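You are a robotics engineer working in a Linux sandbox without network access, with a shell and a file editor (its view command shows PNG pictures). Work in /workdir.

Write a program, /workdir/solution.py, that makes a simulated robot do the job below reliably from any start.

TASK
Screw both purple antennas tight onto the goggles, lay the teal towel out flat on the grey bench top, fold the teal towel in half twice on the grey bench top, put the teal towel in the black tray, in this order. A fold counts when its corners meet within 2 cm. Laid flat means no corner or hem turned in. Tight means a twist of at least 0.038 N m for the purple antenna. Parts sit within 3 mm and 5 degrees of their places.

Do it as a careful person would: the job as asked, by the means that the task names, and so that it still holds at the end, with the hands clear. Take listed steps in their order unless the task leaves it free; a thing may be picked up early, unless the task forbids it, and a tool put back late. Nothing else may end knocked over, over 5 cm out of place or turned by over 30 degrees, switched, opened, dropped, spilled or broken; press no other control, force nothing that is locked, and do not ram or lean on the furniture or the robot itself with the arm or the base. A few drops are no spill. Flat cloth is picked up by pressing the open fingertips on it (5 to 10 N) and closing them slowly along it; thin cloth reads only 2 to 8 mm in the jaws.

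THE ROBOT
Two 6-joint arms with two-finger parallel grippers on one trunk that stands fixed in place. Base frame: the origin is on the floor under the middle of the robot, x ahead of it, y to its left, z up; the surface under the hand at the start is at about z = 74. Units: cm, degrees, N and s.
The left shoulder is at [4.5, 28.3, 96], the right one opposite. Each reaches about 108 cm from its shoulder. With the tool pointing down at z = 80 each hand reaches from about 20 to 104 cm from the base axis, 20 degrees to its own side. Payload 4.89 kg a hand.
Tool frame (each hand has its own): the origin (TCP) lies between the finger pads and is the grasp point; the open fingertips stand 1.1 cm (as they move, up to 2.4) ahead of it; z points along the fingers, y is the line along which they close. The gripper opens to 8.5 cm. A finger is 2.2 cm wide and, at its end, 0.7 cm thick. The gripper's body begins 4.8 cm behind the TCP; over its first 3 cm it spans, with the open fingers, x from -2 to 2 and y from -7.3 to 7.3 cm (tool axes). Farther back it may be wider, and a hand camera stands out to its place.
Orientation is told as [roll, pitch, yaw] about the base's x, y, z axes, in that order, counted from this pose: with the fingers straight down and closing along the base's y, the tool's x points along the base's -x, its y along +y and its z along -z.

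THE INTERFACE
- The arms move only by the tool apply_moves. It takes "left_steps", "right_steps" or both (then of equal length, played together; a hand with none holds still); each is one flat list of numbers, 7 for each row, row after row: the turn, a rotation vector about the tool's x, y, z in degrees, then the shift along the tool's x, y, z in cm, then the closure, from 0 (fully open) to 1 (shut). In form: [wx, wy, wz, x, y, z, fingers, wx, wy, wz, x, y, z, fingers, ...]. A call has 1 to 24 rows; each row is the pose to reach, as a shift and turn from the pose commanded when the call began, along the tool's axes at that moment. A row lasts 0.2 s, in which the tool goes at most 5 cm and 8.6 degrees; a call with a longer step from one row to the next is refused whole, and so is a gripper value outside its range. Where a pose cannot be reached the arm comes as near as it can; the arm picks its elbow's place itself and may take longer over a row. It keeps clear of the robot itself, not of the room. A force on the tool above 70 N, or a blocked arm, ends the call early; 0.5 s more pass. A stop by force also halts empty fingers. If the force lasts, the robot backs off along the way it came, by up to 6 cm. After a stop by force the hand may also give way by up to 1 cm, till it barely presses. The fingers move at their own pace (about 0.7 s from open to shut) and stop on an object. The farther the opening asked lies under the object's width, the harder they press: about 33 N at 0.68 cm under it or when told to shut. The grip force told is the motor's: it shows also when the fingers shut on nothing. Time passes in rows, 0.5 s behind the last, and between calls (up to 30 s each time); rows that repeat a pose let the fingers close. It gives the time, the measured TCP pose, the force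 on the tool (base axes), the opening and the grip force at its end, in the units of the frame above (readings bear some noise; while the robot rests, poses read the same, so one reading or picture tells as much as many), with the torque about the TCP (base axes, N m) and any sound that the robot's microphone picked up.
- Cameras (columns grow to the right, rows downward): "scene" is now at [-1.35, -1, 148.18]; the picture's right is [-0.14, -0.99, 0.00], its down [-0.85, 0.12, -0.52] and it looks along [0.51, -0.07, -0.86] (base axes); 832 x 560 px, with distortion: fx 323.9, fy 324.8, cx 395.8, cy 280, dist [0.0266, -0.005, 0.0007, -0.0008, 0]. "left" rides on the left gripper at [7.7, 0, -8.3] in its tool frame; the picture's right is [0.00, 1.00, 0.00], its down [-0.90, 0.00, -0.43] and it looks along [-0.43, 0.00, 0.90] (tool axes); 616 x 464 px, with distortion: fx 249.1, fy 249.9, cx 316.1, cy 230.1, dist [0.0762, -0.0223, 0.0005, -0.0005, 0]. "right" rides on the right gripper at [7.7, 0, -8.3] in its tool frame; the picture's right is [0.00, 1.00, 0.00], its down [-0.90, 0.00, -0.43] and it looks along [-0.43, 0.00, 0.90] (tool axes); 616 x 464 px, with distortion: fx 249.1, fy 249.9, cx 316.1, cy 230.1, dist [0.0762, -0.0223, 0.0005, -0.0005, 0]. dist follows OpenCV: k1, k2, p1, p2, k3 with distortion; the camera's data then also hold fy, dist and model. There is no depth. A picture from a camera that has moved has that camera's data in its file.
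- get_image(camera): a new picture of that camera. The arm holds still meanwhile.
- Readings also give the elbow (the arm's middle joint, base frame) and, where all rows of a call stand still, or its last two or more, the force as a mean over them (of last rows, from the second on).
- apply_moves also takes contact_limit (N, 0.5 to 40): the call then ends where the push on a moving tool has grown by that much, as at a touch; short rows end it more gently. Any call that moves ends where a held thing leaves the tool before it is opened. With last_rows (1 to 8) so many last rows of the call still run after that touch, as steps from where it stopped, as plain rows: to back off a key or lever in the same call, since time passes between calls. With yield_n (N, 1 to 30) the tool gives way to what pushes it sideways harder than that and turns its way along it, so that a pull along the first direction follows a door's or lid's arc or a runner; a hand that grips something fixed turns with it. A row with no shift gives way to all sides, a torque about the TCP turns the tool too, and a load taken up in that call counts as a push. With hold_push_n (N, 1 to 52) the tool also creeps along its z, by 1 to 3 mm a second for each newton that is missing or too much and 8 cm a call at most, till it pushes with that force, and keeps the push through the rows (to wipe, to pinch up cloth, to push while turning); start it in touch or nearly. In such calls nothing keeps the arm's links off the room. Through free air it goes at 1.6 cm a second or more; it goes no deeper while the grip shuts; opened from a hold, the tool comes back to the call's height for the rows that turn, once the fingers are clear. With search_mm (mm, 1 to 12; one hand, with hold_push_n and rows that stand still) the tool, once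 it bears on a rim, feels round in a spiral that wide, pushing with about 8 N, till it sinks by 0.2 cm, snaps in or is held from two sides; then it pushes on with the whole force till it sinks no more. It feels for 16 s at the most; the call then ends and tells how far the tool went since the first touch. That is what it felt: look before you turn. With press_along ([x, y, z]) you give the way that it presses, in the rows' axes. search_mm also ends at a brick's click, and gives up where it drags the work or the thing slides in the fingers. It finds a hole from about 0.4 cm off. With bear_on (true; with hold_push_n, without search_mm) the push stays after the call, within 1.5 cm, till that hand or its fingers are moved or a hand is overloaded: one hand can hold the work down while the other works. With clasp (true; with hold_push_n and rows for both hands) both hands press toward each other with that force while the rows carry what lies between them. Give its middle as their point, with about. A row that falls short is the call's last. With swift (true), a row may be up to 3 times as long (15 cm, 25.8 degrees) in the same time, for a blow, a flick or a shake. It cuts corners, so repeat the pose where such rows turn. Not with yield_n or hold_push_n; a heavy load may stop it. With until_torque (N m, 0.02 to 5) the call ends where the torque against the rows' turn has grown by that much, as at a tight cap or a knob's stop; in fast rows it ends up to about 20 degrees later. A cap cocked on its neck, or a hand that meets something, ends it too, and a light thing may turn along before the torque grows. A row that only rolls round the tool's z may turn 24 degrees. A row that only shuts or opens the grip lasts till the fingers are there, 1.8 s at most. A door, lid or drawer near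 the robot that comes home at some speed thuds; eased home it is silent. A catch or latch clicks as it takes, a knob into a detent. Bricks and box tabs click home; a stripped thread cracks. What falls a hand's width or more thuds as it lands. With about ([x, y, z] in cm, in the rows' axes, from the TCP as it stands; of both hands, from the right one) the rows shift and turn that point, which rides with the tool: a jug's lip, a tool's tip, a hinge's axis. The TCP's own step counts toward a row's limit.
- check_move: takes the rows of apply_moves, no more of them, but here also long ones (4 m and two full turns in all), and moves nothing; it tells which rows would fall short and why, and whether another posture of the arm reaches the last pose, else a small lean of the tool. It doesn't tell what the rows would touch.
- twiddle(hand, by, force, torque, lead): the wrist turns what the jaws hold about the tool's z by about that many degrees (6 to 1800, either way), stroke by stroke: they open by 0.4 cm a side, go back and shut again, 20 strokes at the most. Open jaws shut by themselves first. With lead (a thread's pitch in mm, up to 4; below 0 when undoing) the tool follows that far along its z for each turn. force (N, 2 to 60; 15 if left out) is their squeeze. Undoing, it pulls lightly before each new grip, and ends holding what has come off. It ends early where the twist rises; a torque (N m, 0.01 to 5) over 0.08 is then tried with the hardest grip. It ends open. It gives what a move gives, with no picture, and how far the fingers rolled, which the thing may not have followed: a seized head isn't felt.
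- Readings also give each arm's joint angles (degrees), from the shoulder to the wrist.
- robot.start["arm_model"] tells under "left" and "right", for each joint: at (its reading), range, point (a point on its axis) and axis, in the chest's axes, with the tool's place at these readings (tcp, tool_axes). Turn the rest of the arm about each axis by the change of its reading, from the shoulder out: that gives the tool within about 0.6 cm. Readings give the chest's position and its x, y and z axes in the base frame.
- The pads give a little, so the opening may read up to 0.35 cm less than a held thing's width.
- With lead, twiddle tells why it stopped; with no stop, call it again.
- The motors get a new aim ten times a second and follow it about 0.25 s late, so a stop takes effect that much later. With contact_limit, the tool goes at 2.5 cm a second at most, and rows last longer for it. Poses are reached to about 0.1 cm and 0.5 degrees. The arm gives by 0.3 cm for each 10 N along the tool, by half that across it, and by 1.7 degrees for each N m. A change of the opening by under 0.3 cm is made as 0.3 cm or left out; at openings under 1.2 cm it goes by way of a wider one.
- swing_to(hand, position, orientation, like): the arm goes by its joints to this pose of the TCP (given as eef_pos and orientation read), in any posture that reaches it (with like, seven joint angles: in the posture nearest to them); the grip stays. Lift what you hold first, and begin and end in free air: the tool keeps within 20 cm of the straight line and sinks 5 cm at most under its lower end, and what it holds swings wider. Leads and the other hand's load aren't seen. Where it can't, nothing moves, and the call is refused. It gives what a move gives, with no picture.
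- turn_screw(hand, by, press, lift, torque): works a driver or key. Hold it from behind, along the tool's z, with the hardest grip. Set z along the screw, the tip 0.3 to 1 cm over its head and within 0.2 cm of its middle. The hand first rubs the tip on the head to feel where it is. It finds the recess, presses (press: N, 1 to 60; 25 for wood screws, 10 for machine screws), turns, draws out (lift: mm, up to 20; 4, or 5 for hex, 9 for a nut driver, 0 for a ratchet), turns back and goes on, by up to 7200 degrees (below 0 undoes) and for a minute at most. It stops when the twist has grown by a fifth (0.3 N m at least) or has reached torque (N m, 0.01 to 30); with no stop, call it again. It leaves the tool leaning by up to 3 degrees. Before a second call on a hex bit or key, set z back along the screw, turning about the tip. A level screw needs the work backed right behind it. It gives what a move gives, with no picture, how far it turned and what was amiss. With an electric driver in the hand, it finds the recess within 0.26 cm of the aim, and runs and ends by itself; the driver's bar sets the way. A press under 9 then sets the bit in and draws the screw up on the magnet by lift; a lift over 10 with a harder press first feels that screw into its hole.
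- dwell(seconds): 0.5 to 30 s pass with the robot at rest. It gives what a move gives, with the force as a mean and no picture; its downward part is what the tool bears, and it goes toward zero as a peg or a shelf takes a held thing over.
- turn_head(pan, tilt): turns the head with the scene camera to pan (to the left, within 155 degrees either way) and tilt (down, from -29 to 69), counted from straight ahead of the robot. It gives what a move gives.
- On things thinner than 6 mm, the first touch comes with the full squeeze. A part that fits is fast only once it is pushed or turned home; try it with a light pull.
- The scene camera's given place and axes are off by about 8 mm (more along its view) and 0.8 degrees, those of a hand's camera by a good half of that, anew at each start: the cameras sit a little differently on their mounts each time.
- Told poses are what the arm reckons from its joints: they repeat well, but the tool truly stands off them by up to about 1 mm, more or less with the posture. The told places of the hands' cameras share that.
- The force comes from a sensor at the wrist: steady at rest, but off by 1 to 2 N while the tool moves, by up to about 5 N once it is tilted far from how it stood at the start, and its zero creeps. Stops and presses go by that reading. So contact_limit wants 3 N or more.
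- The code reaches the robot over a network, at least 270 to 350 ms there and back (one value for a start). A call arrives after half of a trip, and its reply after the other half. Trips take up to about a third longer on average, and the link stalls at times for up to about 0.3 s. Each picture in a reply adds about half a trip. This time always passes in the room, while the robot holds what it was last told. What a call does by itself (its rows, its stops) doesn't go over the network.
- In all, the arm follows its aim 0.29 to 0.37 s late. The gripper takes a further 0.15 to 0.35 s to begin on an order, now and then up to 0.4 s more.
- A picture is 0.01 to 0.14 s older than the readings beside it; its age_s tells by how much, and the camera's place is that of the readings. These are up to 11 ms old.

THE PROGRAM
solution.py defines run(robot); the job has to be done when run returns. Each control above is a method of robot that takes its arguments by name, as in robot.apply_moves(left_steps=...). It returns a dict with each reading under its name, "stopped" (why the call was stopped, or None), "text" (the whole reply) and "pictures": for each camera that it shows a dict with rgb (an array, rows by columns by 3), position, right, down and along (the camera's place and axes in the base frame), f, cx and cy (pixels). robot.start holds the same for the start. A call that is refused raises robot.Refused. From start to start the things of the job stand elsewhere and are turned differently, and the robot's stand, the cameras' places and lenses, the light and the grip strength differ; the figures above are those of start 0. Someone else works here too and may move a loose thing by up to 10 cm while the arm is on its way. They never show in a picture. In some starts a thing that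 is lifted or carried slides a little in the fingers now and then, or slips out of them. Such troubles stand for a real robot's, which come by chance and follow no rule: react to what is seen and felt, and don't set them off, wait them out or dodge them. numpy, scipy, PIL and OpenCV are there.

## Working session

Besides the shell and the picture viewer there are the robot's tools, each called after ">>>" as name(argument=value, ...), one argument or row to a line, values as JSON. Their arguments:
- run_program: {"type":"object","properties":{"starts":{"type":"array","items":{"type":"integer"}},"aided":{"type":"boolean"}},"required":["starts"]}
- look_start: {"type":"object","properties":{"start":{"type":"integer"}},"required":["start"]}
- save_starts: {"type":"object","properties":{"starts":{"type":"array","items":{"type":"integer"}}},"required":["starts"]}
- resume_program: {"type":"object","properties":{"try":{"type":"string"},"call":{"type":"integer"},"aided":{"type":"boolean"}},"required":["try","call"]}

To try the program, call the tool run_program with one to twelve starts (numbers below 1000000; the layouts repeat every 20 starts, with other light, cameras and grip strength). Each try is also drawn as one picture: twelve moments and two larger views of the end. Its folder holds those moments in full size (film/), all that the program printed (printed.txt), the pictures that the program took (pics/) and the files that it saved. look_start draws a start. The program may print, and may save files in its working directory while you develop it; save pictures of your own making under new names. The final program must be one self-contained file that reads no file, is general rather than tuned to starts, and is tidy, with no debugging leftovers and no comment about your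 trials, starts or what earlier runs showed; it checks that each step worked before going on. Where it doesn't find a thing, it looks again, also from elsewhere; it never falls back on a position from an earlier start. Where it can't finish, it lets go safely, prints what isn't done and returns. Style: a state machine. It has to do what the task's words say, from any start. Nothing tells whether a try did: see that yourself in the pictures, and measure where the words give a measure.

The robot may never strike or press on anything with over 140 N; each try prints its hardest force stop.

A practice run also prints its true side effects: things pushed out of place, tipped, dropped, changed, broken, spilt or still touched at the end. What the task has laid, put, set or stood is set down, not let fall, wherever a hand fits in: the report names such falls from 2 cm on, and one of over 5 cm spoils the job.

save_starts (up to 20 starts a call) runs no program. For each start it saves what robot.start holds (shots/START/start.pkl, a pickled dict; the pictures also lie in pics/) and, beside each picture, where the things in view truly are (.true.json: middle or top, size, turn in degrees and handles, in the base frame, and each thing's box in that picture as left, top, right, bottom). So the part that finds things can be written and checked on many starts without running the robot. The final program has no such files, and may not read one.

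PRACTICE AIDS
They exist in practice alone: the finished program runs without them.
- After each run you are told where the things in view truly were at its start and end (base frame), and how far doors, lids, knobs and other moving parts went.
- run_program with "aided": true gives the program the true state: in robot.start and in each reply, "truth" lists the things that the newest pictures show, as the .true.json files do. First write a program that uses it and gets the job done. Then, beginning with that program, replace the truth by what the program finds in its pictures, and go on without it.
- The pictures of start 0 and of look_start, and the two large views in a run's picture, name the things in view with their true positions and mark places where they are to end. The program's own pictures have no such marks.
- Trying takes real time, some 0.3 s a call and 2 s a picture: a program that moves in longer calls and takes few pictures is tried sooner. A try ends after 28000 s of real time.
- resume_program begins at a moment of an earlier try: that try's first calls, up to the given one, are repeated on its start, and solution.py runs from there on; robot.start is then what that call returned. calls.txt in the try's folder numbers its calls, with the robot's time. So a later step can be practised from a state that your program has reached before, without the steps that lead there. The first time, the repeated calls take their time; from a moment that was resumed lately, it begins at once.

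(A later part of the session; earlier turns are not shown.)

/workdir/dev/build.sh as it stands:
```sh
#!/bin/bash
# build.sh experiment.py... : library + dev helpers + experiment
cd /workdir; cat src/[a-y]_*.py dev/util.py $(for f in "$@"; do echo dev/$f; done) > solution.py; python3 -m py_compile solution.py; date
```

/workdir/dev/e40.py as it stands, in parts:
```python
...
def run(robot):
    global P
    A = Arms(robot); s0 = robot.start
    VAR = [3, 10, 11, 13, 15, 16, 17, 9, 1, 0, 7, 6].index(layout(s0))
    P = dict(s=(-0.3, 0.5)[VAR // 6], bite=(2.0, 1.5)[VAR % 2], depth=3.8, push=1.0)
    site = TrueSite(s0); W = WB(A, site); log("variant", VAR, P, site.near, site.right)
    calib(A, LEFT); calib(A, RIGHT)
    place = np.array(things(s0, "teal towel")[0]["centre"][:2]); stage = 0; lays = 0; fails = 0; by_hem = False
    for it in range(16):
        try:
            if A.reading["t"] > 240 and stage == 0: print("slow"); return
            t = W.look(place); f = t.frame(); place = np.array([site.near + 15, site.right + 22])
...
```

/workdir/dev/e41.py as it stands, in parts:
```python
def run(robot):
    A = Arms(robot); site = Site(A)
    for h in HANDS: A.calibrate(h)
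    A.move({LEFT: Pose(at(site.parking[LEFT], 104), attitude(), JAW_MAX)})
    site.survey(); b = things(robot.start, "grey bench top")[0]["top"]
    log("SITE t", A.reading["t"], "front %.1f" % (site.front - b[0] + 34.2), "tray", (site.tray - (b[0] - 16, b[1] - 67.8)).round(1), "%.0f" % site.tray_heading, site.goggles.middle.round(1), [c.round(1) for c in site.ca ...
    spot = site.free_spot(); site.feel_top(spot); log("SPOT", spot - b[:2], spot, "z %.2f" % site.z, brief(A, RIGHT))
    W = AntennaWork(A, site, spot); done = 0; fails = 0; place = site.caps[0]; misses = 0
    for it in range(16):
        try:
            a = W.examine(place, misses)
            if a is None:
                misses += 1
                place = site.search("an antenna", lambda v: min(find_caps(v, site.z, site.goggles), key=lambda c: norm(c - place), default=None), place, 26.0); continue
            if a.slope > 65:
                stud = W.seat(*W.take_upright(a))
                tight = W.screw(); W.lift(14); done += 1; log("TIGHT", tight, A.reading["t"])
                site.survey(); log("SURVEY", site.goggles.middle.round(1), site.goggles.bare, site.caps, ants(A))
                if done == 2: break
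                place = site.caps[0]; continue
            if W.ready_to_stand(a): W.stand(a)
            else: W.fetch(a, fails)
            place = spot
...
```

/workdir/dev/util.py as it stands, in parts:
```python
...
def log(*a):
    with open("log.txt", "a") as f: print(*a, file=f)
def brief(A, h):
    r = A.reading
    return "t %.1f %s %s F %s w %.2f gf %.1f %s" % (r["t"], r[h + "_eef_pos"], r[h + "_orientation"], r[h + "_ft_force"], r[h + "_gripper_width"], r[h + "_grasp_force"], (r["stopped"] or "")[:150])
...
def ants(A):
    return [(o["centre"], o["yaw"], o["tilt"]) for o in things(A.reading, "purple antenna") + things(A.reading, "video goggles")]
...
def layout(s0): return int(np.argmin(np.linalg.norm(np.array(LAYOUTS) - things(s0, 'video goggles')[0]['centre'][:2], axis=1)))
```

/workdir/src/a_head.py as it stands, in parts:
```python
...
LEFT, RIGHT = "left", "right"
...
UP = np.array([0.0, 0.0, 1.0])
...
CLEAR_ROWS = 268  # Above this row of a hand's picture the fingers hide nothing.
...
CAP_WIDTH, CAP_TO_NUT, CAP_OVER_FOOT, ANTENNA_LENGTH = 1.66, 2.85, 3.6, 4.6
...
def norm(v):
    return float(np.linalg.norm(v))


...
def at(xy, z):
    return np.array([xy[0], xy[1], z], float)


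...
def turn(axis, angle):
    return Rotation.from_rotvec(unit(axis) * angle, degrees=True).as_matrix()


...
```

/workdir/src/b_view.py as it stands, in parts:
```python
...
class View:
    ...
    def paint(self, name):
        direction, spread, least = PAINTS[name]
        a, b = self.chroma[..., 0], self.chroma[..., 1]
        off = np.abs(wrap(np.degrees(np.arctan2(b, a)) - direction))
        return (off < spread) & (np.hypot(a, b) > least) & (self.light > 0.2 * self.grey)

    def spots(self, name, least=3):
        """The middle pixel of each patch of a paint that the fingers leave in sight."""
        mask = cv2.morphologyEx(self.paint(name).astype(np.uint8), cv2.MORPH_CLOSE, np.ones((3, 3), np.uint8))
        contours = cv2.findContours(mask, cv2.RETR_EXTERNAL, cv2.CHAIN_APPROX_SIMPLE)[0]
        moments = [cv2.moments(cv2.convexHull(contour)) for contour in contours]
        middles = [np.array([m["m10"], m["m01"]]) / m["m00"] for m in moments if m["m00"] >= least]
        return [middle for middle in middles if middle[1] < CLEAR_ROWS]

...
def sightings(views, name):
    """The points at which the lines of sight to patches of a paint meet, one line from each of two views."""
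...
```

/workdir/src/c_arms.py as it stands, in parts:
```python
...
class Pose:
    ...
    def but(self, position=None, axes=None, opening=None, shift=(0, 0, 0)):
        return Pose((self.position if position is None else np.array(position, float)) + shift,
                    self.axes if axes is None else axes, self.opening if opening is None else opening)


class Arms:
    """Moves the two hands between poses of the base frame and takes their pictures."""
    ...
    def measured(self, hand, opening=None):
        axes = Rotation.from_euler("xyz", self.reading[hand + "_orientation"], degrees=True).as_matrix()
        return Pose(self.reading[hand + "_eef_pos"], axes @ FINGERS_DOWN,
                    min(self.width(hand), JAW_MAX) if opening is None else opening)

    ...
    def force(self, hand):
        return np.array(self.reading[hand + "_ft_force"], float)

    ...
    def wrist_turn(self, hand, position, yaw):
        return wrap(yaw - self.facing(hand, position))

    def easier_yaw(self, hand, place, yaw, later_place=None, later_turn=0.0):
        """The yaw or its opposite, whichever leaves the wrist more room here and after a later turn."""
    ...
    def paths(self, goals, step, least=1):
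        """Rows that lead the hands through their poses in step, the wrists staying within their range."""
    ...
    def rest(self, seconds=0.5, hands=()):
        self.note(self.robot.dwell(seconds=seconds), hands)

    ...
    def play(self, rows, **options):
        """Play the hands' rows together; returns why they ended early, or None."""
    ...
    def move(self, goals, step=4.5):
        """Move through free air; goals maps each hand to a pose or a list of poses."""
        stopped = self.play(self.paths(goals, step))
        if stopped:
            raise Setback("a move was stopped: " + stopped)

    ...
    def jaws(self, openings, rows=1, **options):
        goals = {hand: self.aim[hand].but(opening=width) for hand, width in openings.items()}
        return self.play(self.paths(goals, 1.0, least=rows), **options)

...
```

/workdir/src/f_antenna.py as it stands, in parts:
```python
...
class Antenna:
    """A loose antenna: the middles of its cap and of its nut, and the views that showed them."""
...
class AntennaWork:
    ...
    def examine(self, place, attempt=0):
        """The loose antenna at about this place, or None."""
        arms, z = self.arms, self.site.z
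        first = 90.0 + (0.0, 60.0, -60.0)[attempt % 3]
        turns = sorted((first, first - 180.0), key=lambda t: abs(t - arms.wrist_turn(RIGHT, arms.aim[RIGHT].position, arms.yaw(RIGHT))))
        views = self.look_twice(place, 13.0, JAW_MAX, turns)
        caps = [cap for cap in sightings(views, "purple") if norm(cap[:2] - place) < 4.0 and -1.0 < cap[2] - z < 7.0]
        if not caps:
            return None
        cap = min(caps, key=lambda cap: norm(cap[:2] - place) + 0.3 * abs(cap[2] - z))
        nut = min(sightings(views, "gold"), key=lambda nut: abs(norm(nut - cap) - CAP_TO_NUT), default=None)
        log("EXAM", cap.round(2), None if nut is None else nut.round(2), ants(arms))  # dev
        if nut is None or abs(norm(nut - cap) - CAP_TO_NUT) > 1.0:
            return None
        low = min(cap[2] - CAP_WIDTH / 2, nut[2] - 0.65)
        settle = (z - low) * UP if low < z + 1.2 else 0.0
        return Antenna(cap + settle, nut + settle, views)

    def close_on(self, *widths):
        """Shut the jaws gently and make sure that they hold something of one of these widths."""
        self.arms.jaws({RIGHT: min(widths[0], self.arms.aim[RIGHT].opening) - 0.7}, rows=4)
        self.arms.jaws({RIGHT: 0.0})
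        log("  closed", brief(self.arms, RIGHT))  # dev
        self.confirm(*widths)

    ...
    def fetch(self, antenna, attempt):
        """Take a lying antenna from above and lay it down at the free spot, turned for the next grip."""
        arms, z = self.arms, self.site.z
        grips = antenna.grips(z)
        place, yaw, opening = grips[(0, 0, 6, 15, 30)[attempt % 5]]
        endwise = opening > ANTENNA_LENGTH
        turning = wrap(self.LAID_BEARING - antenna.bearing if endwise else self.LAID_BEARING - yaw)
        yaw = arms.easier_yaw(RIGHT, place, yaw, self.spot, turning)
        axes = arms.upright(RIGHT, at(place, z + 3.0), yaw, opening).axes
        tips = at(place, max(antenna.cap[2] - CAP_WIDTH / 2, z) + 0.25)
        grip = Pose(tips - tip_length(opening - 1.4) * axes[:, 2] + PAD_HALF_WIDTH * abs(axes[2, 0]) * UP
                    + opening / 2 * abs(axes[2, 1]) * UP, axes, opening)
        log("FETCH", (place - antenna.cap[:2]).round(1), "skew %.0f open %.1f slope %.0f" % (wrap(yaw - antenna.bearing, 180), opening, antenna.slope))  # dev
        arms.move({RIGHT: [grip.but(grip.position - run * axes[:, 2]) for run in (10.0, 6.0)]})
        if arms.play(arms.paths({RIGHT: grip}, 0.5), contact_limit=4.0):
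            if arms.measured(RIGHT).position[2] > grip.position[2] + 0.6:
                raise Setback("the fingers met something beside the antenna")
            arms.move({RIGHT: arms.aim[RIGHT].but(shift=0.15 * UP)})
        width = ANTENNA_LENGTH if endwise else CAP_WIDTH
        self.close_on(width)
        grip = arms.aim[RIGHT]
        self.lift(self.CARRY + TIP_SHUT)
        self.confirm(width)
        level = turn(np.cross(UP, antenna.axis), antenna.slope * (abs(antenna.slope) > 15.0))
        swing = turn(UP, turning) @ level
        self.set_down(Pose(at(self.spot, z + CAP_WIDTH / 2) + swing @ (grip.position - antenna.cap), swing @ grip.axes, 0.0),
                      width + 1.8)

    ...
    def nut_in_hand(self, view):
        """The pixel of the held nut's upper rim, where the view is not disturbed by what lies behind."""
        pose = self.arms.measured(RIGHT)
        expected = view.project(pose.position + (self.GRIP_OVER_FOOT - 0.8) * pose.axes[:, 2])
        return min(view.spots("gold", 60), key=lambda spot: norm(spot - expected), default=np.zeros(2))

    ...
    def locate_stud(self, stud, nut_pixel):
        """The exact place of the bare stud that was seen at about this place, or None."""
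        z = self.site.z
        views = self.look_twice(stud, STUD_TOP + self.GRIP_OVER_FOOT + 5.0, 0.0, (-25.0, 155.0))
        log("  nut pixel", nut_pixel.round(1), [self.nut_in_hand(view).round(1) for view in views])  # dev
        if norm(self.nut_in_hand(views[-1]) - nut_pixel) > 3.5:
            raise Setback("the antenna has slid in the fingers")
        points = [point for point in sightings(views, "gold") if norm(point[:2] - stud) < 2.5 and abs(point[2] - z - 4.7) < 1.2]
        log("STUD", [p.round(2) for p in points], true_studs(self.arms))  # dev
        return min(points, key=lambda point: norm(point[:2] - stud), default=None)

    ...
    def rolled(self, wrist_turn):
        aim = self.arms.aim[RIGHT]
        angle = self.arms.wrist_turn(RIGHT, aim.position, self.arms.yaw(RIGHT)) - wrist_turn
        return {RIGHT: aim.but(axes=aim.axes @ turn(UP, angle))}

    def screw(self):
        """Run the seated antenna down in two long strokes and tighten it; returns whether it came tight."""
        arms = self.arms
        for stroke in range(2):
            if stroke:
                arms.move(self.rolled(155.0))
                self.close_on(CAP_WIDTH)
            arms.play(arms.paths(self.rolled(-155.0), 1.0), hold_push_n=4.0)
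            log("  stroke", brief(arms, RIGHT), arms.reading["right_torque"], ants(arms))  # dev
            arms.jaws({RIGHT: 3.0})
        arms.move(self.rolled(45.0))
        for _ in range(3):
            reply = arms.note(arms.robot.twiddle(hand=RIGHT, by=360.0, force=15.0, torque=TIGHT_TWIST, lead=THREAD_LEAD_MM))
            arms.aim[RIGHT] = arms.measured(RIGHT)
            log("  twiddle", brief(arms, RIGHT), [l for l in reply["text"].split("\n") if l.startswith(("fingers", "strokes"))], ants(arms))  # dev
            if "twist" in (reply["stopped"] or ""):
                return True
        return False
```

```bash
cd /workdir && python3 - <<'E'
p='/workdir/src/b_view.py'; s=open(p).read()
s=s.replace('''    def spots(self, name, least=3):
        """The middle pixel of each patch of a paint that the fingers leave in sight."""''','''    def spots(self, name, least=3, last_row=CLEAR_ROWS):
        """The middle pixel of each patch of a paint."""''').replace("if middle[1] < CLEAR_ROWS]","if middle[1] < last_row]")
open(p,'w').write(s)
p='/workdir/src/f_antenna.py'; s=open(p).read()
s=s.replace('''        nut = min(sightings(views, "gold"), key=lambda nut: abs(norm(nut - cap) - CAP_TO_NUT), default=None)
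''','''        nuts = sightings(views, "gold")
        if cap[2] - z > 2.6 and any(norm((nut - cap)[:2]) < 0.7 for nut in nuts):
            log("EXAM stands", cap.round(2), ants(arms))  # dev
            return Antenna(at(cap, z + CAP_OVER_FOOT), at(cap, z + CAP_OVER_FOOT - CAP_TO_NUT), views)
        nut = min(nuts, key=lambda nut: abs(norm(nut - cap) - CAP_TO_NUT), default=None)
''')
s=s.replace("        yaw = arms.easier_yaw(RIGHT, place, yaw, self.spot, turning)\n","""        yaw = min((yaw, yaw + 180.0), key=lambda yaw: max(
            abs(arms.wrist_turn(RIGHT, place, yaw)), abs(arms.wrist_turn(RIGHT, self.spot, yaw + turning))))
""")
s=s.replace('''        """The pixel of the held nut's upper rim, where the view is not disturbed by what lies behind."""''','''        """The pixel at which the held antenna's nut shows."""''').replace('view.spots("gold", 60)','view.spots("gold", 60, 320)')
s=s.replace("(-25.0, 155.0)","(-15.0, 165.0)")
a=s.index("    def screw(self):")
s=s[:a]+'''    def screw(self):
        """Run the seated antenna down in long strokes and tighten it; returns whether it came tight."""
        arms = self.arms
        for stroke in range(3):
            arms.play(arms.paths(self.rolled(-165.0), 1.0), hold_push_n=4.0, until_torque=0.05)
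            log("  stroke", brief(arms, RIGHT), arms.reading["right_torque"], ants(arms))  # dev
            arms.jaws({RIGHT: 3.0})
            arms.move(self.rolled(165.0 if stroke < 2 else 90.0))
            self.close_on(CAP_WIDTH)
        push = {"hold_push_n": P["push"]} if P["push"] else {}
        def roll(angles, **o):
            aim = arms.aim[RIGHT]
            st = arms.play({RIGHT: [aim.but(axes=aim.axes @ turn(UP, a)) for a in angles]}, **o, **push)
            log("  roll %.1f" % arms.measured(RIGHT).position[2], arms.reading["right_orientation"][2], arms.reading["right_torque"], arms.force(RIGHT), [a[1] for a in ants(arms)], (st or "")[:90]); return st
        roll([20, 40, 60, 60, 60])
        if P["first"]:
            for k in range(7): roll([3, 6, 8, 8, 8, 8])
        else:
            for k in range(2):
                if roll(list(np.arange(1, 25) * 2.5), until_torque=0.05): break
            for k in range(2): arms.rest(); log("   rest", arms.reading["right_torque"], [a[1] for a in ants(arms)])
        P["first"] = False
        arms.jaws({RIGHT: 3.0})
        for k in range(2): arms.rest(); log("   open", arms.reading["right_torque"], ants(arms))
        return True
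'''
open(p,'w').write(s)
p='/workdir/dev/e41.py'; s=open(p).read()
s=s.replace("    A = Arms(robot); site","    global P\n    P = dict(push=(0, 3, 6)[[0, 1, 2, 6, 7, 8, 10, 11, 14, 15, 17, 19].index(layout(robot.start)) % 3], first=True); log(P)\n    A = Arms(robot); site").replace("misses += 1\n","misses += 1\n                if misses > 3: break\n")
open(p,'w').write(s)
E
bash dev/build.sh e41.py
```

```text
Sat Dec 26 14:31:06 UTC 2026
```

>>> run_program(
  starts=[0,1,2,6,7,8,10,11,14,15,17,19],
  aided=true,
)

```text
start 0: the program ran to its end; ended at 348 s after 167 calls; force stops 0; side effects: none; picture: runs/055_start0/film.png
truly, at the start (base frame, cm): video goggles middle [31.5, -10.3, 76.6], turned 123.0 degrees; purple antenna middle [56.8, -22.8, 74.8], turned 45.0 degrees; purple antenna middle [51.7, -28.4, 74.8], turned 152.0 degrees; teal towel middle [47.5, 4.2, 76.1], its own corners [[45.8, 6.1, 74.3], [38.9, -5.5, 74.7], [64.9, 5.4, 74.3], [40.1, 15.3, 75.2]], 32% lying open; grey bench top top [54.9, 26.0, 74.0], turned -90.0 degrees; black tray top [38.9, -41.8, 74.4], turned -90.0 degrees; antenna holder middle [48.9, -19.0, 74.9], turned -90.0 degrees; black tray middle [38.9, -41.8, 75.7], turned -90.0 degrees
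truly, at the end (base frame, cm): video goggles middle [33.6, -7.9, 76.6], turned 96.0 degrees; purple antenna middle [37.5, -13.1, 80.7], turned 62.0 degrees; purple antenna middle [36.4, -2.1, 80.7], turned 118.0 degrees; teal towel middle [47.5, 4.2, 76.1], its own corners [[45.8, 6.1, 74.3], [39.7, -5.6, 75.3], [64.9, 5.4, 74.3], [40.1, 15.3, 75.2]], 31% lying open; grey bench top top [54.9, 26.0, 74.0], turned -90.0 degrees; black tray top [38.9, -41.8, 74.4], turned -90.0 degrees; antenna holder middle [48.9, -19.0, 74.9], turned -90.0 degrees; black tray middle [38.9, -41.8, 75.7], turned -90.0 degrees
done 2 fails 0 t 347.7

start 1: the program ran to its end; ended at 386 s after 173 calls; force stops 0; side effects: none; picture: runs/055_start1/film.png
truly, at the start (base frame, cm): video goggles middle [41.7, -35.2, 76.6], turned 88.0 degrees; purple antenna middle [50.4, -43.4, 74.8], turned 168.0 degrees; purple antenna middle [33.3, -27.5, 74.8], turned -95.0 degrees; teal towel middle [51.1, -10.5, 76.5], its own corners [[49.5, -8.0, 74.3], [43.7, -19.6, 74.9], [57.8, -6.9, 74.3], [43.0, 0.7, 74.3]], 24% lying open; grey bench top top [59.9, 11.0, 74.0], turned -90.0 degrees; black tray top [43.9, -56.8, 74.4], turned -90.0 degrees; antenna holder middle [53.9, -34.0, 74.9], turned -90.0 degrees; black tray middle [43.9, -56.8, 75.7], turned -90.0 degrees
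truly, at the end (base frame, cm): video goggles middle [44.5, -34.1, 76.6], turned 62.0 degrees; purple antenna middle [44.9, -40.5, 80.7], turned 16.0 degrees; purple antenna middle [50.1, -30.8, 80.7], turned 88.0 degrees; teal towel middle [51.1, -10.5, 76.5], its own corners [[49.5, -8.0, 74.3], [43.7, -19.6, 74.9], [57.8, -6.9, 74.3], [43.0, 0.7, 74.3]], 24% lying open; grey bench top top [59.9, 11.0, 74.0], turned -90.0 degrees; black tray top [43.9, -56.8, 74.4], turned -90.0 degrees; antenna holder middle [54.1, -34.0, 74.9], turned -92.0 degrees; folded orange t-shirt middle [44.3, 73.2, 77.1], turned -89.0 degrees; black tray middle [43.9, -56.8, 75.7], turned -90.0 degrees; folded orange t-shirt middle [45.2, 73.7, 75.0], turned -91.0 degrees
done 2 fails 0 t 385.5

start 2: the program crashed; ended at 326 s after 151 calls; force stops 0; side effects: goggle antenna1 is still touched; picture: runs/055_start2/film.png
truly, at the start (base frame, cm): video goggles middle [49.7, -9.7, 76.6], turned -178.0 degrees; purple antenna middle [64.6, -17.9, 74.8], turned 125.0 degrees; purple antenna middle [64.9, -11.2, 75.5], turned -130.0 degrees; teal towel middle [53.7, 11.9, 76.6], its own corners [[51.4, 15.5, 74.3], [46.9, 2.2, 74.9], [61.7, 16.2, 74.9], [45.5, 23.1, 74.3]], 24% lying open; grey bench top top [69.9, 31.0, 74.0], turned -90.0 degrees; black tray top [53.9, -36.8, 74.4], turned -90.0 degrees; black tray middle [53.9, -36.8, 75.7], turned -90.0 degrees; antenna holder middle [62.3, -10.2, 74.9], turned -90.0 degrees
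truly, at the end (base frame, cm): video goggles middle [78.6, -13.8, 79.9], turned -151.0 degrees; purple antenna middle [83.0, -7.9, 81.7], turned 112.0 degrees; purple antenna middle [74.4, -12.8, 86.4], turned 71.0 degrees; teal towel middle [53.7, 11.9, 76.6], its own corners [[51.4, 15.5, 74.3], [46.9, 2.2, 74.9], [61.7, 16.3, 74.9], [45.5, 23.1, 74.3]], 24% lying open; grey bench top top [69.9, 31.0, 74.0], turned -90.0 degrees; black tray top [53.9, -36.8, 74.4], turned -90.0 degrees; antenna holder middle [62.3, -10.2, 74.9], turned -90.0 degrees; black tray middle [53.9, -36.8, 75.7], turned -90.0 degrees
Traceback (most recent call last):
  File "solution.py", line 1428, in run
    stud = W.seat(*W.take_upright(a))
  File "solution.py", line 958, in seat
    raise Setback("the nut did not go over the stud")
<run_path>.Setback: the nut did not go over the stud

During handling of the above exception, another exception occurred:

Traceback (most recent call last):
  File "solution.py", line 1440, in run
    W.lift(15.5); A.move({RIGHT: [A.aim[RIGHT].but(at(spot, 89.5)), A.aim[RIGHT].but(at(spot, 81))]}); A.touch(RIGHT, 5); place = spot
                  ~~~~~~^^^^^^^^^^^^^^^^^^^^^^^^^^^^^^^^^^^^^^^^^^^^^^^^^^^^^^^^^^^^^^^^^^^^^^^^^^^^^
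  File "solution.py", line 407, in move
    raise Setback("a move was stopped: " + stopped)
<run_path>.Setback: a move was stopped: the arm fell short

start 6: the program ran to its end; ended at 319 s after 162 calls; force stops 0; side effects: none; picture: runs/055_start6/film.png
truly, at the start (base frame, cm): video goggles middle [35.1, -13.2, 76.6], turned -1.0 degrees; purple antenna middle [56.4, -17.9, 74.8], turned -121.0 degrees; purple antenna middle [54.5, -13.9, 74.8], turned -132.0 degrees; teal towel middle [47.1, 2.4, 76.3], its own corners [[46.2, 4.3, 74.3], [39.3, -5.7, 74.6], [57.4, -4.8, 77.1], [40.4, 15.1, 74.3]], 24% lying open; grey bench top top [54.9, 26.0, 74.0], turned -90.0 degrees; black tray top [38.9, -41.8, 74.4], turned -90.0 degrees; antenna holder middle [48.9, -19.0, 74.9], turned -90.0 degrees; black tray middle [38.9, -41.8, 75.7], turned -90.0 degrees
truly, at the end (base frame, cm): video goggles middle [35.9, -15.9, 76.6], turned -27.0 degrees; purple antenna middle [29.5, -16.4, 80.7], turned 52.0 degrees; purple antenna middle [39.3, -21.4, 80.7], turned 113.0 degrees; teal towel middle [47.1, 2.4, 76.3], its own corners [[46.2, 4.3, 74.3], [39.3, -5.7, 74.6], [57.4, -4.8, 77.1], [40.4, 15.1, 74.3]], 24% lying open; grey bench top top [54.9, 26.0, 74.0], turned -90.0 degrees; black tray top [38.9, -41.8, 74.4], turned -90.0 degrees; antenna holder middle [48.9, -19.0, 74.9], turned -90.0 degrees; black tray middle [38.9, -41.8, 75.7], turned -90.0 degrees
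done 2 fails 0 t 318.7

start 7: the program ran to its end; ended at 357 s after 167 calls; force stops 0; side effects: none; picture: runs/055_start7/film.png
truly, at the start (base frame, cm): video goggles middle [40.3, -16.4, 76.6], turned -66.0 degrees; purple antenna middle [61.2, -15.4, 74.8], turned -148.0 degrees; purple antenna middle [63.6, -30.1, 74.8], turned 36.0 degrees; teal towel middle [56.4, -2.0, 76.4], its own corners [[54.9, 0.9, 74.3], [48.9, -10.9, 75.0], [63.9, -0.2, 74.3], [48.6, 9.6, 74.3]], 24% lying open; grey bench top top [64.9, 21.0, 74.0], turned -90.0 degrees; black tray top [48.9, -46.8, 74.4], turned -90.0 degrees; antenna holder middle [58.9, -24.0, 74.9], turned -90.0 degrees; black tray middle [48.9, -46.8, 75.7], turned -90.0 degrees
truly, at the end (base frame, cm): video goggles middle [38.5, -18.8, 76.6], turned -94.0 degrees; purple antenna middle [34.7, -24.0, 80.7], turned 90.0 degrees; purple antenna middle [35.5, -13.1, 80.7], turned 67.0 degrees; teal towel middle [56.4, -2.0, 76.4], its own corners [[54.9, 0.9, 74.3], [48.9, -10.9, 75.0], [63.9, -0.2, 74.3], [48.6, 9.6, 74.3]], 24% lying open; grey bench top top [64.9, 21.0, 74.0], turned -90.0 degrees; black tray top [48.9, -46.8, 74.4], turned -90.0 degrees; black tray middle [48.9, -46.8, 75.7], turned -90.0 degrees; antenna holder middle [58.9, -24.0, 74.9], turned -90.0 degrees; folded orange t-shirt middle [49.4, 83.2, 77.1], turned -89.0 degrees
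done 2 fails 0 t 356.0

start 8: the program ran to its end; ended at 404 s after 194 calls; force stops 0; side effects: none; picture: runs/055_start8/film.png
truly, at the start (base frame, cm): video goggles middle [43.9, -14.4, 76.6], turned 91.0 degrees; purple antenna middle [68.0, -19.1, 74.8], turned -11.0 degrees; purple antenna middle [59.5, -23.6, 75.4], turned 4.0 degrees; teal towel middle [51.7, 3.7, 76.6], its own corners [[50.4, 6.2, 74.3], [44.9, -5.7, 74.4], [57.4, -6.0, 78.8], [44.0, 16.4, 74.3]], 24% lying open; grey bench top top [64.9, 26.0, 74.0], turned -90.0 degrees; black tray top [48.9, -41.8, 74.4], turned -90.0 degrees; black tray middle [48.9, -41.8, 75.7], turned -90.0 degrees; antenna holder middle [60.7, -17.4, 74.9], turned -88.0 degrees
truly, at the end (base frame, cm): video goggles middle [45.5, -13.7, 76.6], turned 76.0 degrees; purple antenna middle [47.5, -19.8, 80.7], turned -14.0 degrees; purple antenna middle [50.1, -9.2, 80.7], turned 49.0 degrees; teal towel middle [51.7, 3.7, 76.6], its own corners [[50.4, 6.2, 74.3], [45.0, -4.8, 74.3], [57.4, -6.0, 78.8], [44.0, 16.4, 74.3]], 24% lying open; grey bench top top [64.9, 26.0, 74.0], turned -90.0 degrees; black tray top [48.9, -41.8, 74.4], turned -90.0 degrees; black tray middle [48.9, -41.8, 75.7], turned -90.0 degrees; antenna holder middle [60.7, -17.4, 74.9], turned -88.0 degrees
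done 2 fails 1 t 403.5

start 10: the program ran to its end; ended at 487 s after 225 calls; force stops 0; side effects: none; picture: runs/055_start10/film.png
truly, at the start (base frame, cm): video goggles middle [47.6, -18.3, 76.6], turned -73.0 degrees; purple antenna middle [70.5, -28.8, 74.8], turned 92.0 degrees; purple antenna middle [62.9, -32.0, 74.8], turned -2.0 degrees; teal towel middle [59.3, 8.0, 76.6], its own corners [[56.9, 11.1, 74.3], [52.6, -2.2, 74.7], [64.9, 13.5, 74.4], [52.4, 19.3, 74.3]], 25% lying open; grey bench top top [69.9, 21.0, 74.0], turned -90.0 degrees; black tray top [53.9, -46.8, 74.4], turned -90.0 degrees; antenna holder middle [63.9, -24.0, 74.9], turned -90.0 degrees; black tray middle [53.9, -46.8, 75.7], turned -90.0 degrees
truly, at the end (base frame, cm): video goggles middle [45.5, -20.0, 76.6], turned -99.0 degrees; purple antenna middle [43.1, -14.0, 80.7], turned 6.0 degrees; purple antenna middle [41.3, -24.8, 80.7], turned -30.0 degrees; teal towel middle [59.3, 8.0, 76.6], its own corners [[56.9, 11.1, 74.3], [52.6, -2.2, 74.7], [64.9, 13.5, 74.4], [52.4, 19.3, 74.3]], 25% lying open; grey bench top top [69.9, 21.0, 74.0], turned -90.0 degrees; black tray top [53.9, -46.8, 74.4], turned -90.0 degrees; black tray middle [53.9, -46.8, 75.7], turned -90.0 degrees; antenna holder middle [63.9, -24.0, 74.9], turned -90.0 degrees; folded orange t-shirt middle [54.4, 83.2, 77.1], turned -89.0 degrees
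done 2 fails 2 t 485.8

start 11: the program ran to its end; ended at 348 s after 163 calls; force stops 0; side effects: none; picture: runs/055_start11/film.png
truly, at the start (base frame, cm): video goggles middle [46.4, -28.5, 76.6], turned -39.0 degrees; purple antenna middle [67.4, -41.8, 74.8], turned 39.0 degrees; purple antenna middle [60.3, -33.3, 74.8], turned 178.0 degrees; teal towel middle [56.3, -2.4, 76.4], its own corners [[55.4, 1.5, 74.3], [49.9, -11.6, 74.5], [63.7, -10.6, 77.6], [49.2, 11.2, 74.3]], 25% lying open; grey bench top top [69.9, 11.0, 74.0], turned -90.0 degrees; black tray top [53.9, -56.8, 74.4], turned -90.0 degrees; antenna holder middle [63.9, -34.0, 74.9], turned -90.0 degrees; black tray middle [53.9, -56.8, 75.7], turned -90.0 degrees
truly, at the end (base frame, cm): video goggles middle [45.4, -31.1, 76.6], turned -66.0 degrees; purple antenna middle [40.1, -27.4, 80.7], turned 53.0 degrees; purple antenna middle [44.6, -37.5, 80.7], turned 73.0 degrees; teal towel middle [56.3, -2.4, 76.4], its own corners [[55.4, 1.5, 74.3], [49.9, -11.6, 74.5], [63.7, -10.6, 77.6], [49.2, 11.2, 74.3]], 25% lying open; grey bench top top [69.9, 11.0, 74.0], turned -90.0 degrees; black tray top [53.9, -56.8, 74.4], turned -90.0 degrees; antenna holder middle [63.9, -34.0, 74.9], turned -90.0 degrees; black tray middle [53.9, -56.8, 75.7], turned -90.0 degrees; folded orange t-shirt middle [54.4, 73.2, 77.1], turned -89.0 degrees; folded orange t-shirt middle [55.2, 73.7, 75.0], turned -91.0 degrees
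done 2 fails 0 t 347.2

start 14: the program ran to its end; ended at 398 s after 191 calls; force stops 0; side effects: none; picture: runs/055_start14/film.png
truly, at the start (base frame, cm): video goggles middle [49.6, -26.7, 76.6], turned 130.0 degrees; purple antenna middle [78.3, -28.1, 74.8], turned -80.0 degrees; purple antenna middle [61.1, -37.1, 74.8], turned 40.0 degrees; teal towel middle [68.0, -9.2, 76.5], its own corners [[66.9, -6.7, 74.3], [59.9, -17.9, 74.6], [77.8, -15.8, 74.9], [61.5, 3.0, 74.3]], 26% lying open; grey bench top top [74.9, 11.0, 74.0], turned -90.0 degrees; black tray top [58.9, -56.8, 74.4], turned -90.0 degrees; antenna holder middle [68.9, -34.0, 74.9], turned -90.0 degrees; black tray middle [58.9, -56.8, 75.7], turned -90.0 degrees
truly, at the end (base frame, cm): video goggles middle [51.1, -24.2, 76.6], turned 102.0 degrees; purple antenna middle [55.5, -28.9, 80.7], turned -9.0 degrees; purple antenna middle [53.2, -18.1, 80.7], turned 54.0 degrees; teal towel middle [68.0, -9.2, 76.5], its own corners [[66.9, -6.7, 74.3], [59.9, -17.9, 74.6], [77.8, -15.8, 74.9], [61.5, 3.0, 74.3]], 26% lying open; grey bench top top [74.9, 11.0, 74.0], turned -90.0 degrees; black tray top [58.9, -56.8, 74.4], turned -90.0 degrees; black tray middle [58.9, -56.8, 75.7], turned -90.0 degrees; antenna holder middle [68.9, -34.0, 74.9], turned -90.0 degrees; folded orange t-shirt middle [59.4, 73.2, 77.1], turned -89.0 degrees; folded orange t-shirt middle [60.2, 73.7, 75.0], turned -91.0 degrees
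done 2 fails 1 t 396.8

start 15: the program ran to its end; ended at 422 s after 185 calls; force stops 0; side effects: none; picture: runs/055_start15/film.png
truly, at the start (base frame, cm): video goggles middle [31.9, -14.1, 76.6], turned 59.0 degrees; purple antenna middle [37.7, -31.7, 74.8], turned -1.0 degrees; purple antenna middle [30.6, -32.5, 74.8], turned 91.0 degrees; teal towel middle [50.1, 7.8, 76.4], its own corners [[48.9, 10.1, 74.3], [41.2, -0.4, 74.9], [56.9, -1.1, 77.0], [43.2, 17.7, 74.3]], 25% lying open; grey bench top top [54.9, 21.0, 74.0], turned -90.0 degrees; black tray top [38.9, -46.8, 74.4], turned -90.0 degrees; antenna holder middle [48.9, -24.0, 74.9], turned -90.0 degrees; black tray middle [38.9, -46.8, 75.7], turned -90.0 degrees
truly, at the end (base frame, cm): video goggles middle [34.5, -14.3, 76.6], turned 32.0 degrees; purple antenna middle [40.9, -14.3, 80.7], turned -99.0 degrees; purple antenna middle [31.6, -20.1, 80.7], turned -31.0 degrees; teal towel middle [50.1, 7.8, 76.4], its own corners [[48.9, 10.1, 74.3], [41.2, -0.4, 74.9], [56.9, -1.1, 77.0], [43.2, 17.7, 74.3]], 25% lying open; grey bench top top [54.9, 21.0, 74.0], turned -90.0 degrees; black tray top [38.9, -46.8, 74.4], turned -90.0 degrees; antenna holder middle [48.9, -24.0, 74.9], turned -90.0 degrees; black tray middle [38.9, -46.8, 75.7], turned -90.0 degrees; folded orange t-shirt middle [40.2, 83.7, 75.0], turned -91.0 degrees
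done 2 fails 1 t 421.1

start 17: the program ran to its end; ended at 427 s after 189 calls; force stops 0; side effects: none; picture: runs/055_start17/film.png
truly, at the start (base frame, cm): video goggles middle [35.4, -25.6, 76.6], turned 1.0 degrees; purple antenna middle [46.6, -14.6, 74.8], turned 60.0 degrees; purple antenna middle [57.6, -21.0, 74.8], turned 7.0 degrees; teal towel middle [53.0, -1.1, 76.6], its own corners [[52.4, 1.2, 74.3], [44.0, -9.0, 74.7], [60.8, -0.2, 75.3], [49.3, 14.2, 74.3]], 25% lying open; grey bench top top [59.9, 21.0, 74.0], turned -90.0 degrees; black tray top [43.9, -46.8, 74.4], turned -90.0 degrees; antenna holder middle [53.9, -24.0, 74.9], turned -90.0 degrees; black tray middle [43.9, -46.8, 75.7], turned -90.0 degrees
truly, at the end (base frame, cm): video goggles middle [37.8, -23.3, 76.6], turned -29.0 degrees; purple antenna middle [31.4, -23.6, 80.7], turned 19.0 degrees; purple antenna middle [41.0, -28.9, 80.7], turned -38.0 degrees; teal towel middle [53.0, -1.1, 76.6], its own corners [[52.4, 1.2, 74.3], [44.0, -9.0, 74.7], [60.8, -0.2, 75.3], [49.3, 14.2, 74.3]], 25% lying open; grey bench top top [59.9, 21.0, 74.0], turned -90.0 degrees; black tray top [43.9, -46.8, 74.4], turned -90.0 degrees; antenna holder middle [53.9, -24.0, 74.9], turned -90.0 degrees; black tray middle [43.9, -46.8, 75.7], turned -90.0 degrees; folded orange t-shirt middle [44.3, 83.2, 77.1], turned -89.0 degrees; folded orange t-shirt middle [45.2, 83.7, 75.0], turned -91.0 degrees
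done 2 fails 2 t 426.0

start 19: the program ran to its end; ended at 462 s after 205 calls; force stops 0; side effects: none; picture: runs/055_start19/film.png
truly, at the start (base frame, cm): video goggles middle [55.5, -4.1, 76.6], turned 6.0 degrees; purple antenna middle [47.3, -15.0, 74.8], turned -129.0 degrees; purple antenna middle [76.9, -23.5, 74.8], turned -114.0 degrees; teal towel middle [61.7, 16.2, 76.4], its own corners [[60.7, 19.0, 74.3], [54.9, 6.8, 74.7], [67.4, 7.8, 78.3], [57.8, 31.1, 74.3]], 23% lying open; grey bench top top [74.9, 31.0, 74.0], turned -90.0 degrees; black tray top [58.9, -36.8, 74.4], turned -90.0 degrees; antenna holder middle [68.9, -14.0, 74.9], turned -90.0 degrees; black tray middle [58.9, -36.8, 75.7], turned -90.0 degrees
truly, at the end (base frame, cm): video goggles middle [56.7, -6.3, 76.6], turned -21.0 degrees; purple antenna middle [50.3, -7.4, 80.7], turned 127.0 degrees; purple antenna middle [60.6, -11.4, 80.7], turned 10.0 degrees; teal towel middle [61.7, 16.2, 76.4], its own corners [[60.7, 19.0, 74.3], [54.9, 6.8, 74.7], [67.4, 7.8, 78.3], [57.8, 31.1, 74.3]], 23% lying open; grey bench top top [74.9, 31.0, 74.0], turned -90.0 degrees; black tray top [58.9, -36.8, 74.4], turned -90.0 degrees; antenna holder middle [68.9, -14.0, 74.9], turned -90.0 degrees
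done 2 fails 1 t 460.9
```

```bash
cd /workdir; for s in 0 1 2; do echo "== $s"; grep "roll\|rest\|push\|  open\|stroke" runs/055_start$s/log.txt | cut -c1-130; done; grep "SETB" runs/055_start*/log.txt | cut -c9-260
```

```text
== 0
{'push': 0, 'first': True}
  stroke t 137.3 [37.64, -13.11, 83.55] [-0.1, 0.0, -140.0] F [0.2, -0.3, 4.2] w 1.63 gf 31.8  [0.0, -0.01, 0.02] [([37.6, -13.1, 
  stroke t 150.4 [37.61, -13.12, 83.37] [-0.1, 0.0, -141.0] F [-0.6, 0.1, 3.4] w 1.63 gf 32.7  [-0.06, -0.04, 0.0] [([37.6, -13.1,
  stroke t 163.7 [37.63, -13.11, 83.17] [0.0, -0.1, -140.9] F [-0.6, 0.0, 3.3] w 1.68 gf 29.9  [0.0, -0.01, 0.02] [([37.7, -13.1, 
  roll 83.0 54.7 [-0.05, -0.07, 0.0] [-0.3  0.1  0.1] [118.0, 152.0, 140.0] 
  roll 83.0 46.7 [-0.11, -0.03, 0.06] [-0.3  0.6  0.5] [110.0, 152.0, 140.0] 
  roll 83.0 38.7 [-0.09, 0.01, 0.05] [-0.1  0.5  0.3] [103.0, 152.0, 135.0] 
  roll 83.0 30.7 [0.04, 0.0, 0.04] [-0.2 -0.3  0. ] [95.0, 152.0, 128.0] 
  roll 83.0 22.6 [-0.06, -0.05, 0.04] [-0.7  0.4  0. ] [86.0, 152.0, 120.0] 
  roll 83.0 14.9 [0.01, -0.03, 0.04] [-0.4 -0.1 -0.3] [79.0, 152.0, 113.0] 
  roll 83.0 6.7 [0.05, 0.04, 0.05] [-0.3 -0.4  0. ] [71.0, 152.0, 105.0] 
  roll 83.0 -1.3 [0.05, 0.01, 0.03] [-0.2 -0.5  0.6] [63.0, 152.0, 97.0] 
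   open [0.04, -0.01, 0.01] [([37.6, -13.1, 80.7], 63.0, 0), ([51.7, -28.4, 74.8], 152.0, 87), ([33.6, -8.0, 76.6], 97.0, 0)]
   open [0.06, -0.02, 0.01] [([37.6, -13.1, 80.7], 63.0, 0), ([51.7, -28.4, 74.8], 152.0, 87), ([33.6, -8.0, 76.6], 97.0, 0)]
  stroke t 295.8 [36.37, -2.13, 83.57] [-0.2, -0.1, -127.6] F [-0.4, -0.5, 3.2] w 1.63 gf 27.9  [0.0, 0.02, 0.02] [([37.6, -13.1, 
  stroke t 309.7 [36.38, -2.17, 83.4] [0.0, -0.1, -128.0] F [-0.7, 0.7, 3.1] w 1.63 gf 33.0  [-0.1, -0.05, 0.01] [([37.5, -13.1, 8
  stroke t 323.3 [36.38, -2.13, 83.18] [0.1, 0.0, -127.9] F [-0.4, -0.2, 3.0] w 1.68 gf 28.7  [0.01, -0.03, 0.02] [([37.5, -13.1, 
  roll 83.0 67.7 [-0.08, -0.04, 0.0] [-0.8  0.8 -0.2] [62.0, 132.0, 96.0] 
  roll 83.0 53.3 [0.01, 0.0, -0.04] [0.1 0.  0.5] [62.0, 117.0, 96.0] stopped in row 7 (right hand): the torque grew by the amount
   rest [-0.01, 0.01, -0.03] [62.0, 117.0, 96.0]
   rest [-0.03, -0.03, -0.03] [62.0, 117.0, 96.0]
   open [-0.06, 0.01, 0.01] [([37.5, -13.1, 80.7], 62.0, 0), ([36.4, -2.1, 80.7], 118.0, 0), ([33.6, -7.9, 76.6], 96.0, 0)]
   open [-0.03, -0.03, 0.0] [([37.5, -13.1, 80.7], 62.0, 0), ([36.4, -2.1, 80.7], 118.0, 0), ([33.6, -7.9, 76.6], 96.0, 0)]
== 1
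{'push': 3, 'first': True}
  stroke t 139.9 [45.21, -40.89, 83.46] [0.0, 0.0, 177.1] F [0.4, 0.6, 3.6] w 1.63 gf 17.2  [-0.09, 0.03, -0.01] [([45.3, -40.9, 8
  stroke t 155.1 [45.2, -40.89, 83.31] [0.0, -0.1, 176.7] F [0.1, 1.2, 2.3] w 1.63 gf 20.7  [-0.11, 0.07, -0.01] [([45.3, -40.9, 8
  stroke t 168.6 [45.24, -40.87, 83.09] [0.2, -0.2, 176.7] F [-1.9, 0.1, 3.3] w 1.63 gf 13.7  [-0.03, 0.0, -0.01] [([45.3, -40.9, 
  roll 83.0 11.5 [-0.07, 0.06, 0.03] [-0.5  0.9  3.4] [72.0, -95.0, 100.0] 
  roll 83.0 3.7 [-0.09, 0.09, 0.04] [-0.2  0.7  2.4] [65.0, -95.0, 100.0] 
  roll 83.0 -4.3 [-0.01, 0.12, 0.06] [-0.8  0.3  5. ] [57.0, -95.0, 100.0] 
  roll 82.9 -12.2 [0.0, 0.06, 0.08] [ 0.2 -0.2  3. ] [49.0, -95.0, 96.0] 
  roll 82.9 -20.3 [-0.06, 0.06, 0.08] [0.1 0.3 2.9] [41.0, -95.0, 88.0] 
  roll 82.9 -28.1 [0.08, 0.0, 0.08] [-0.3 -0.7  3. ] [34.0, -95.0, 80.0] 
  roll 82.9 -36.2 [-0.03, 0.03, 0.08] [-0.1  0.3  3.2] [27.0, -95.0, 73.0] 
  roll 82.9 -44.1 [-0.03, 0.05, 0.08] [ 0.1 -0.3  2.7] [20.0, -95.0, 66.0] 
   open [-0.02, 0.03, -0.01] [([45.3, -40.9, 80.7], 20.0, 0), ([33.3, -27.5, 74.8], -95.0, 87), ([44.5, -34.6, 76.6], 66.0, 0)]
   open [-0.03, 0.04, -0.01] [([45.3, -40.9, 80.7], 20.0, 0), ([33.3, -27.5, 74.8], -95.0, 87), ([44.5, -34.6, 76.6], 66.0, 0)]
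  stroke t 321.1 [50.05, -30.8, 83.36] [0.2, -0.6, -166.8] F [-2.1, 0.4, 4.9] w 1.63 gf 13.4  [0.05, 0.04, 0.0] [([45.0, -40.5, 80
  stroke t 342.6 [50.03, -30.78, 83.22] [0.0, -0.5, -168.2] F [-0.3, -0.4, 2.9] w 1.63 gf 19.2  [-0.01, 0.07, 0.01] [([44.9, -40.5
  stroke t 357.2 [50.04, -30.78, 83.01] [0.0, -0.3, -167.6] F [0.0, -0.7, 2.7] w 1.63 gf 20.7  [-0.02, 0.05, 0.0] [([44.9, -40.5, 
  roll 82.9 27.1 [-0.02, 0.08, 0.0] [ 0.3 -0.2  3.1] [16.0, 109.0, 62.0] 
  roll 82.9 5.4 [-0.04, 0.0, -0.06] [0.2 0.2 0.5] [16.0, 88.0, 62.0] stopped in row 10 (right hand): the torque grew by the amount
   rest [-0.04, -0.03, -0.05] [16.0, 88.0, 62.0]
   rest [-0.05, -0.03, -0.03] [16.0, 88.0, 62.0]
   open [-0.03, 0.0, 0.0] [([44.9, -40.5, 80.7], 16.0, 0), ([50.1, -30.8, 80.7], 88.0, 0), ([44.5, -34.1, 76.6], 62.0, 0)]
   open [-0.03, -0.03, 0.0] [([44.9, -40.5, 80.7], 16.0, 0), ([50.1, -30.8, 80.7], 88.0, 0), ([44.5, -34.1, 76.6], 62.0, 0)]
== 2
{'push': 6, 'first': True}
  stroke t 122.5 [55.06, -6.18, 83.55] [0.0, -0.1, -141.9] F [-0.4, -1.3, 3.0] w 1.64 gf 16.7  [0.09, 0.02, 0.03] [([55.0, -6.2, 8
  stroke t 138.8 [55.1, -6.2, 83.3] [0.0, 0.0, -141.6] F [-1.1, -0.2, 4.5] w 1.64 gf 18.2  [-0.04, -0.01, 0.03] [([55.1, -6.2, 80.
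  stroke t 153.0 [55.09, -6.16, 83.08] [0.0, -0.1, -141.8] F [-0.9, -0.5, 2.5] w 1.64 gf 18.1  [0.02, -0.06, 0.05] [([55.1, -6.2, 
  roll 83.0 53.6 [-0.01, 0.21, 0.03] [-0.8 -1.8  7.4] [115.0, -130.0, -178.0] 
  roll 83.0 45.7 [0.03, 0.03, 0.03] [-1.4 -1.2  5.5] [107.0, -130.0, -178.0] 
  roll 83.0 37.7 [0.01, 0.13, 0.07] [-1.3 -1.4  7.4] [99.0, -130.0, -179.0] 
  roll 83.0 29.9 [0.0, 0.32, 0.07] [-0.2 -1.4  7.3] [91.0, -130.0, -179.0] 
  roll 83.0 21.6 [0.08, -0.04, 0.08] [ 1.  -1.6  6.2] [84.0, -130.0, 180.0] 
  roll 83.0 13.6 [0.0, 0.01, 0.08] [-1.8 -1.   6.9] [82.0, -130.0, 178.0] 
  roll 82.9 5.6 [0.02, -0.04, 0.09] [-1.4 -1.1  5.2] [81.0, -130.0, 177.0] 
  roll 82.9 -2.1 [0.06, 0.13, 0.08] [-0.6 -1.4  6.6] [78.0, -130.0, 174.0] 
   open [0.0, 0.13, 0.04] [([55.1, -6.2, 80.7], 78.0, 0), ([64.9, -11.2, 75.5], -130.0, 67), ([49.3, -8.9, 76.6], 174.0, 0)]
   open [0.01, 0.17, 0.03] [([55.1, -6.2, 80.7], 78.0, 0), ([64.9, -11.2, 75.5], -130.0, 67), ([49.3, -8.9, 76.6], 174.0, 0)]
_start10/log.txt:SETBACK the antenna is not in the fingers t 45.5 [71.84, -28.81, 76.65] [-0.3, 0.0, 1.2] F [-0.1, 0.0, 0.0] w 0.00 gf 31.0  [([75.5, -28.5, 74.8], 94.0, 87), ([62.9, -32.0, 74.8], -2.0, 87), ([47.6, -18.3, 76.6], -73.0, 0)]
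_start10/log.txt:SETBACK a move was stopped: stopped in row 14 (right hand): the held thing left the tool; the commanded pose is now the measured one t 270.5 [81.15, -22.97, 77.75] [-0.2, 0.1, 90.0] F [0.0, -0.2, 0.6] w 0.00 gf 28.3 stopped in row 14 (
_start14/log.txt:SETBACK the antenna is not in the fingers t 44.8 [77.08, -28.26, 76.62] [-0.2, 0.2, 10.1] F [1.2, 0.6, 1.6] w 0.00 gf 35.8  [([70.7, -25.0, 74.8], -101.0, 87), ([61.1, -37.1, 74.8], 40.0, 87), ([49.6, -26.7, 76.6], 130.0, 0)]
_start15/log.txt:SETBACK a move was stopped: stopped in row 12 (right hand): the held thing left the tool; the commanded pose is now the measured one t 48.8 [59.46, -21.83, 82.97] [0.2, 0.2, 89.8] F [-0.8, 0.2, -0.7] w 0.00 gf 17.2 stopped in row 12 (r
_start17/log.txt:SETBACK a move was stopped: the arm fell short t 38.4 [57.85, -20.73, 85.19] [0.5, -0.1, -176.1] F [0.0, 0.4, 0.0] w 5.99 gf 0.0  [([46.6, -14.6, 74.8], 60.0, 87), ([57.6, -21.0, 74.8], 7.0, 87), ([35.4, -25.6, 76.6], 1.0, 0)]
_start17/log.txt:SETBACK the antenna is not in the fingers t 60.0 [57.99, -20.9, 76.36] [0.0, -0.2, 7.0] F [0.2, -0.2, 0.2] w 0.00 gf 23.1  [([46.6, -14.6, 74.8], 60.0, 87), ([63.0, -23.7, 74.8], 42.0, 87), ([35.4, -25.6, 76.6], 1.0, 0)]
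_start19/log.txt:SETBACK a move was stopped: stopped in row 4 (right hand): the held thing left the tool; the commanded pose is now the measured one t 51.6 [58.51, -13.77, 86.93] [0.0, -0.1, -56.3] F [-0.5, 0.6, 0.1] w 0.00 gf 23.1 stopped in row 4 (ri
_start2/log.txt:SETBACK the nut did not go over the stud t 311.0 [44.42, -4.97, 83.92] [0.2, 0.0, -166.8] F [-0.7, 0.1, 4.4] w 1.64 gf 17.2  [([55.3, -6.5, 80.7], 76.0, 0), ([44.4, -5.0, 80.9], 64.0, 0), ([49.3, -9.1, 76.6], 172.0, 0)]
_start8/log.txt:SETBACK the antenna is not in the fingers t 50.7 [67.85, -20.2, 76.6] [-0.1, 0.0, 78.7] F [-0.2, -0.2, 0.1] w 0.00 gf 19.4  [([72.8, -25.5, 74.8], 22.0, 87), ([59.5, -23.6, 75.4], 4.0, 106), ([43.9, -14.4, 76.6], 91.0, 0)]
```

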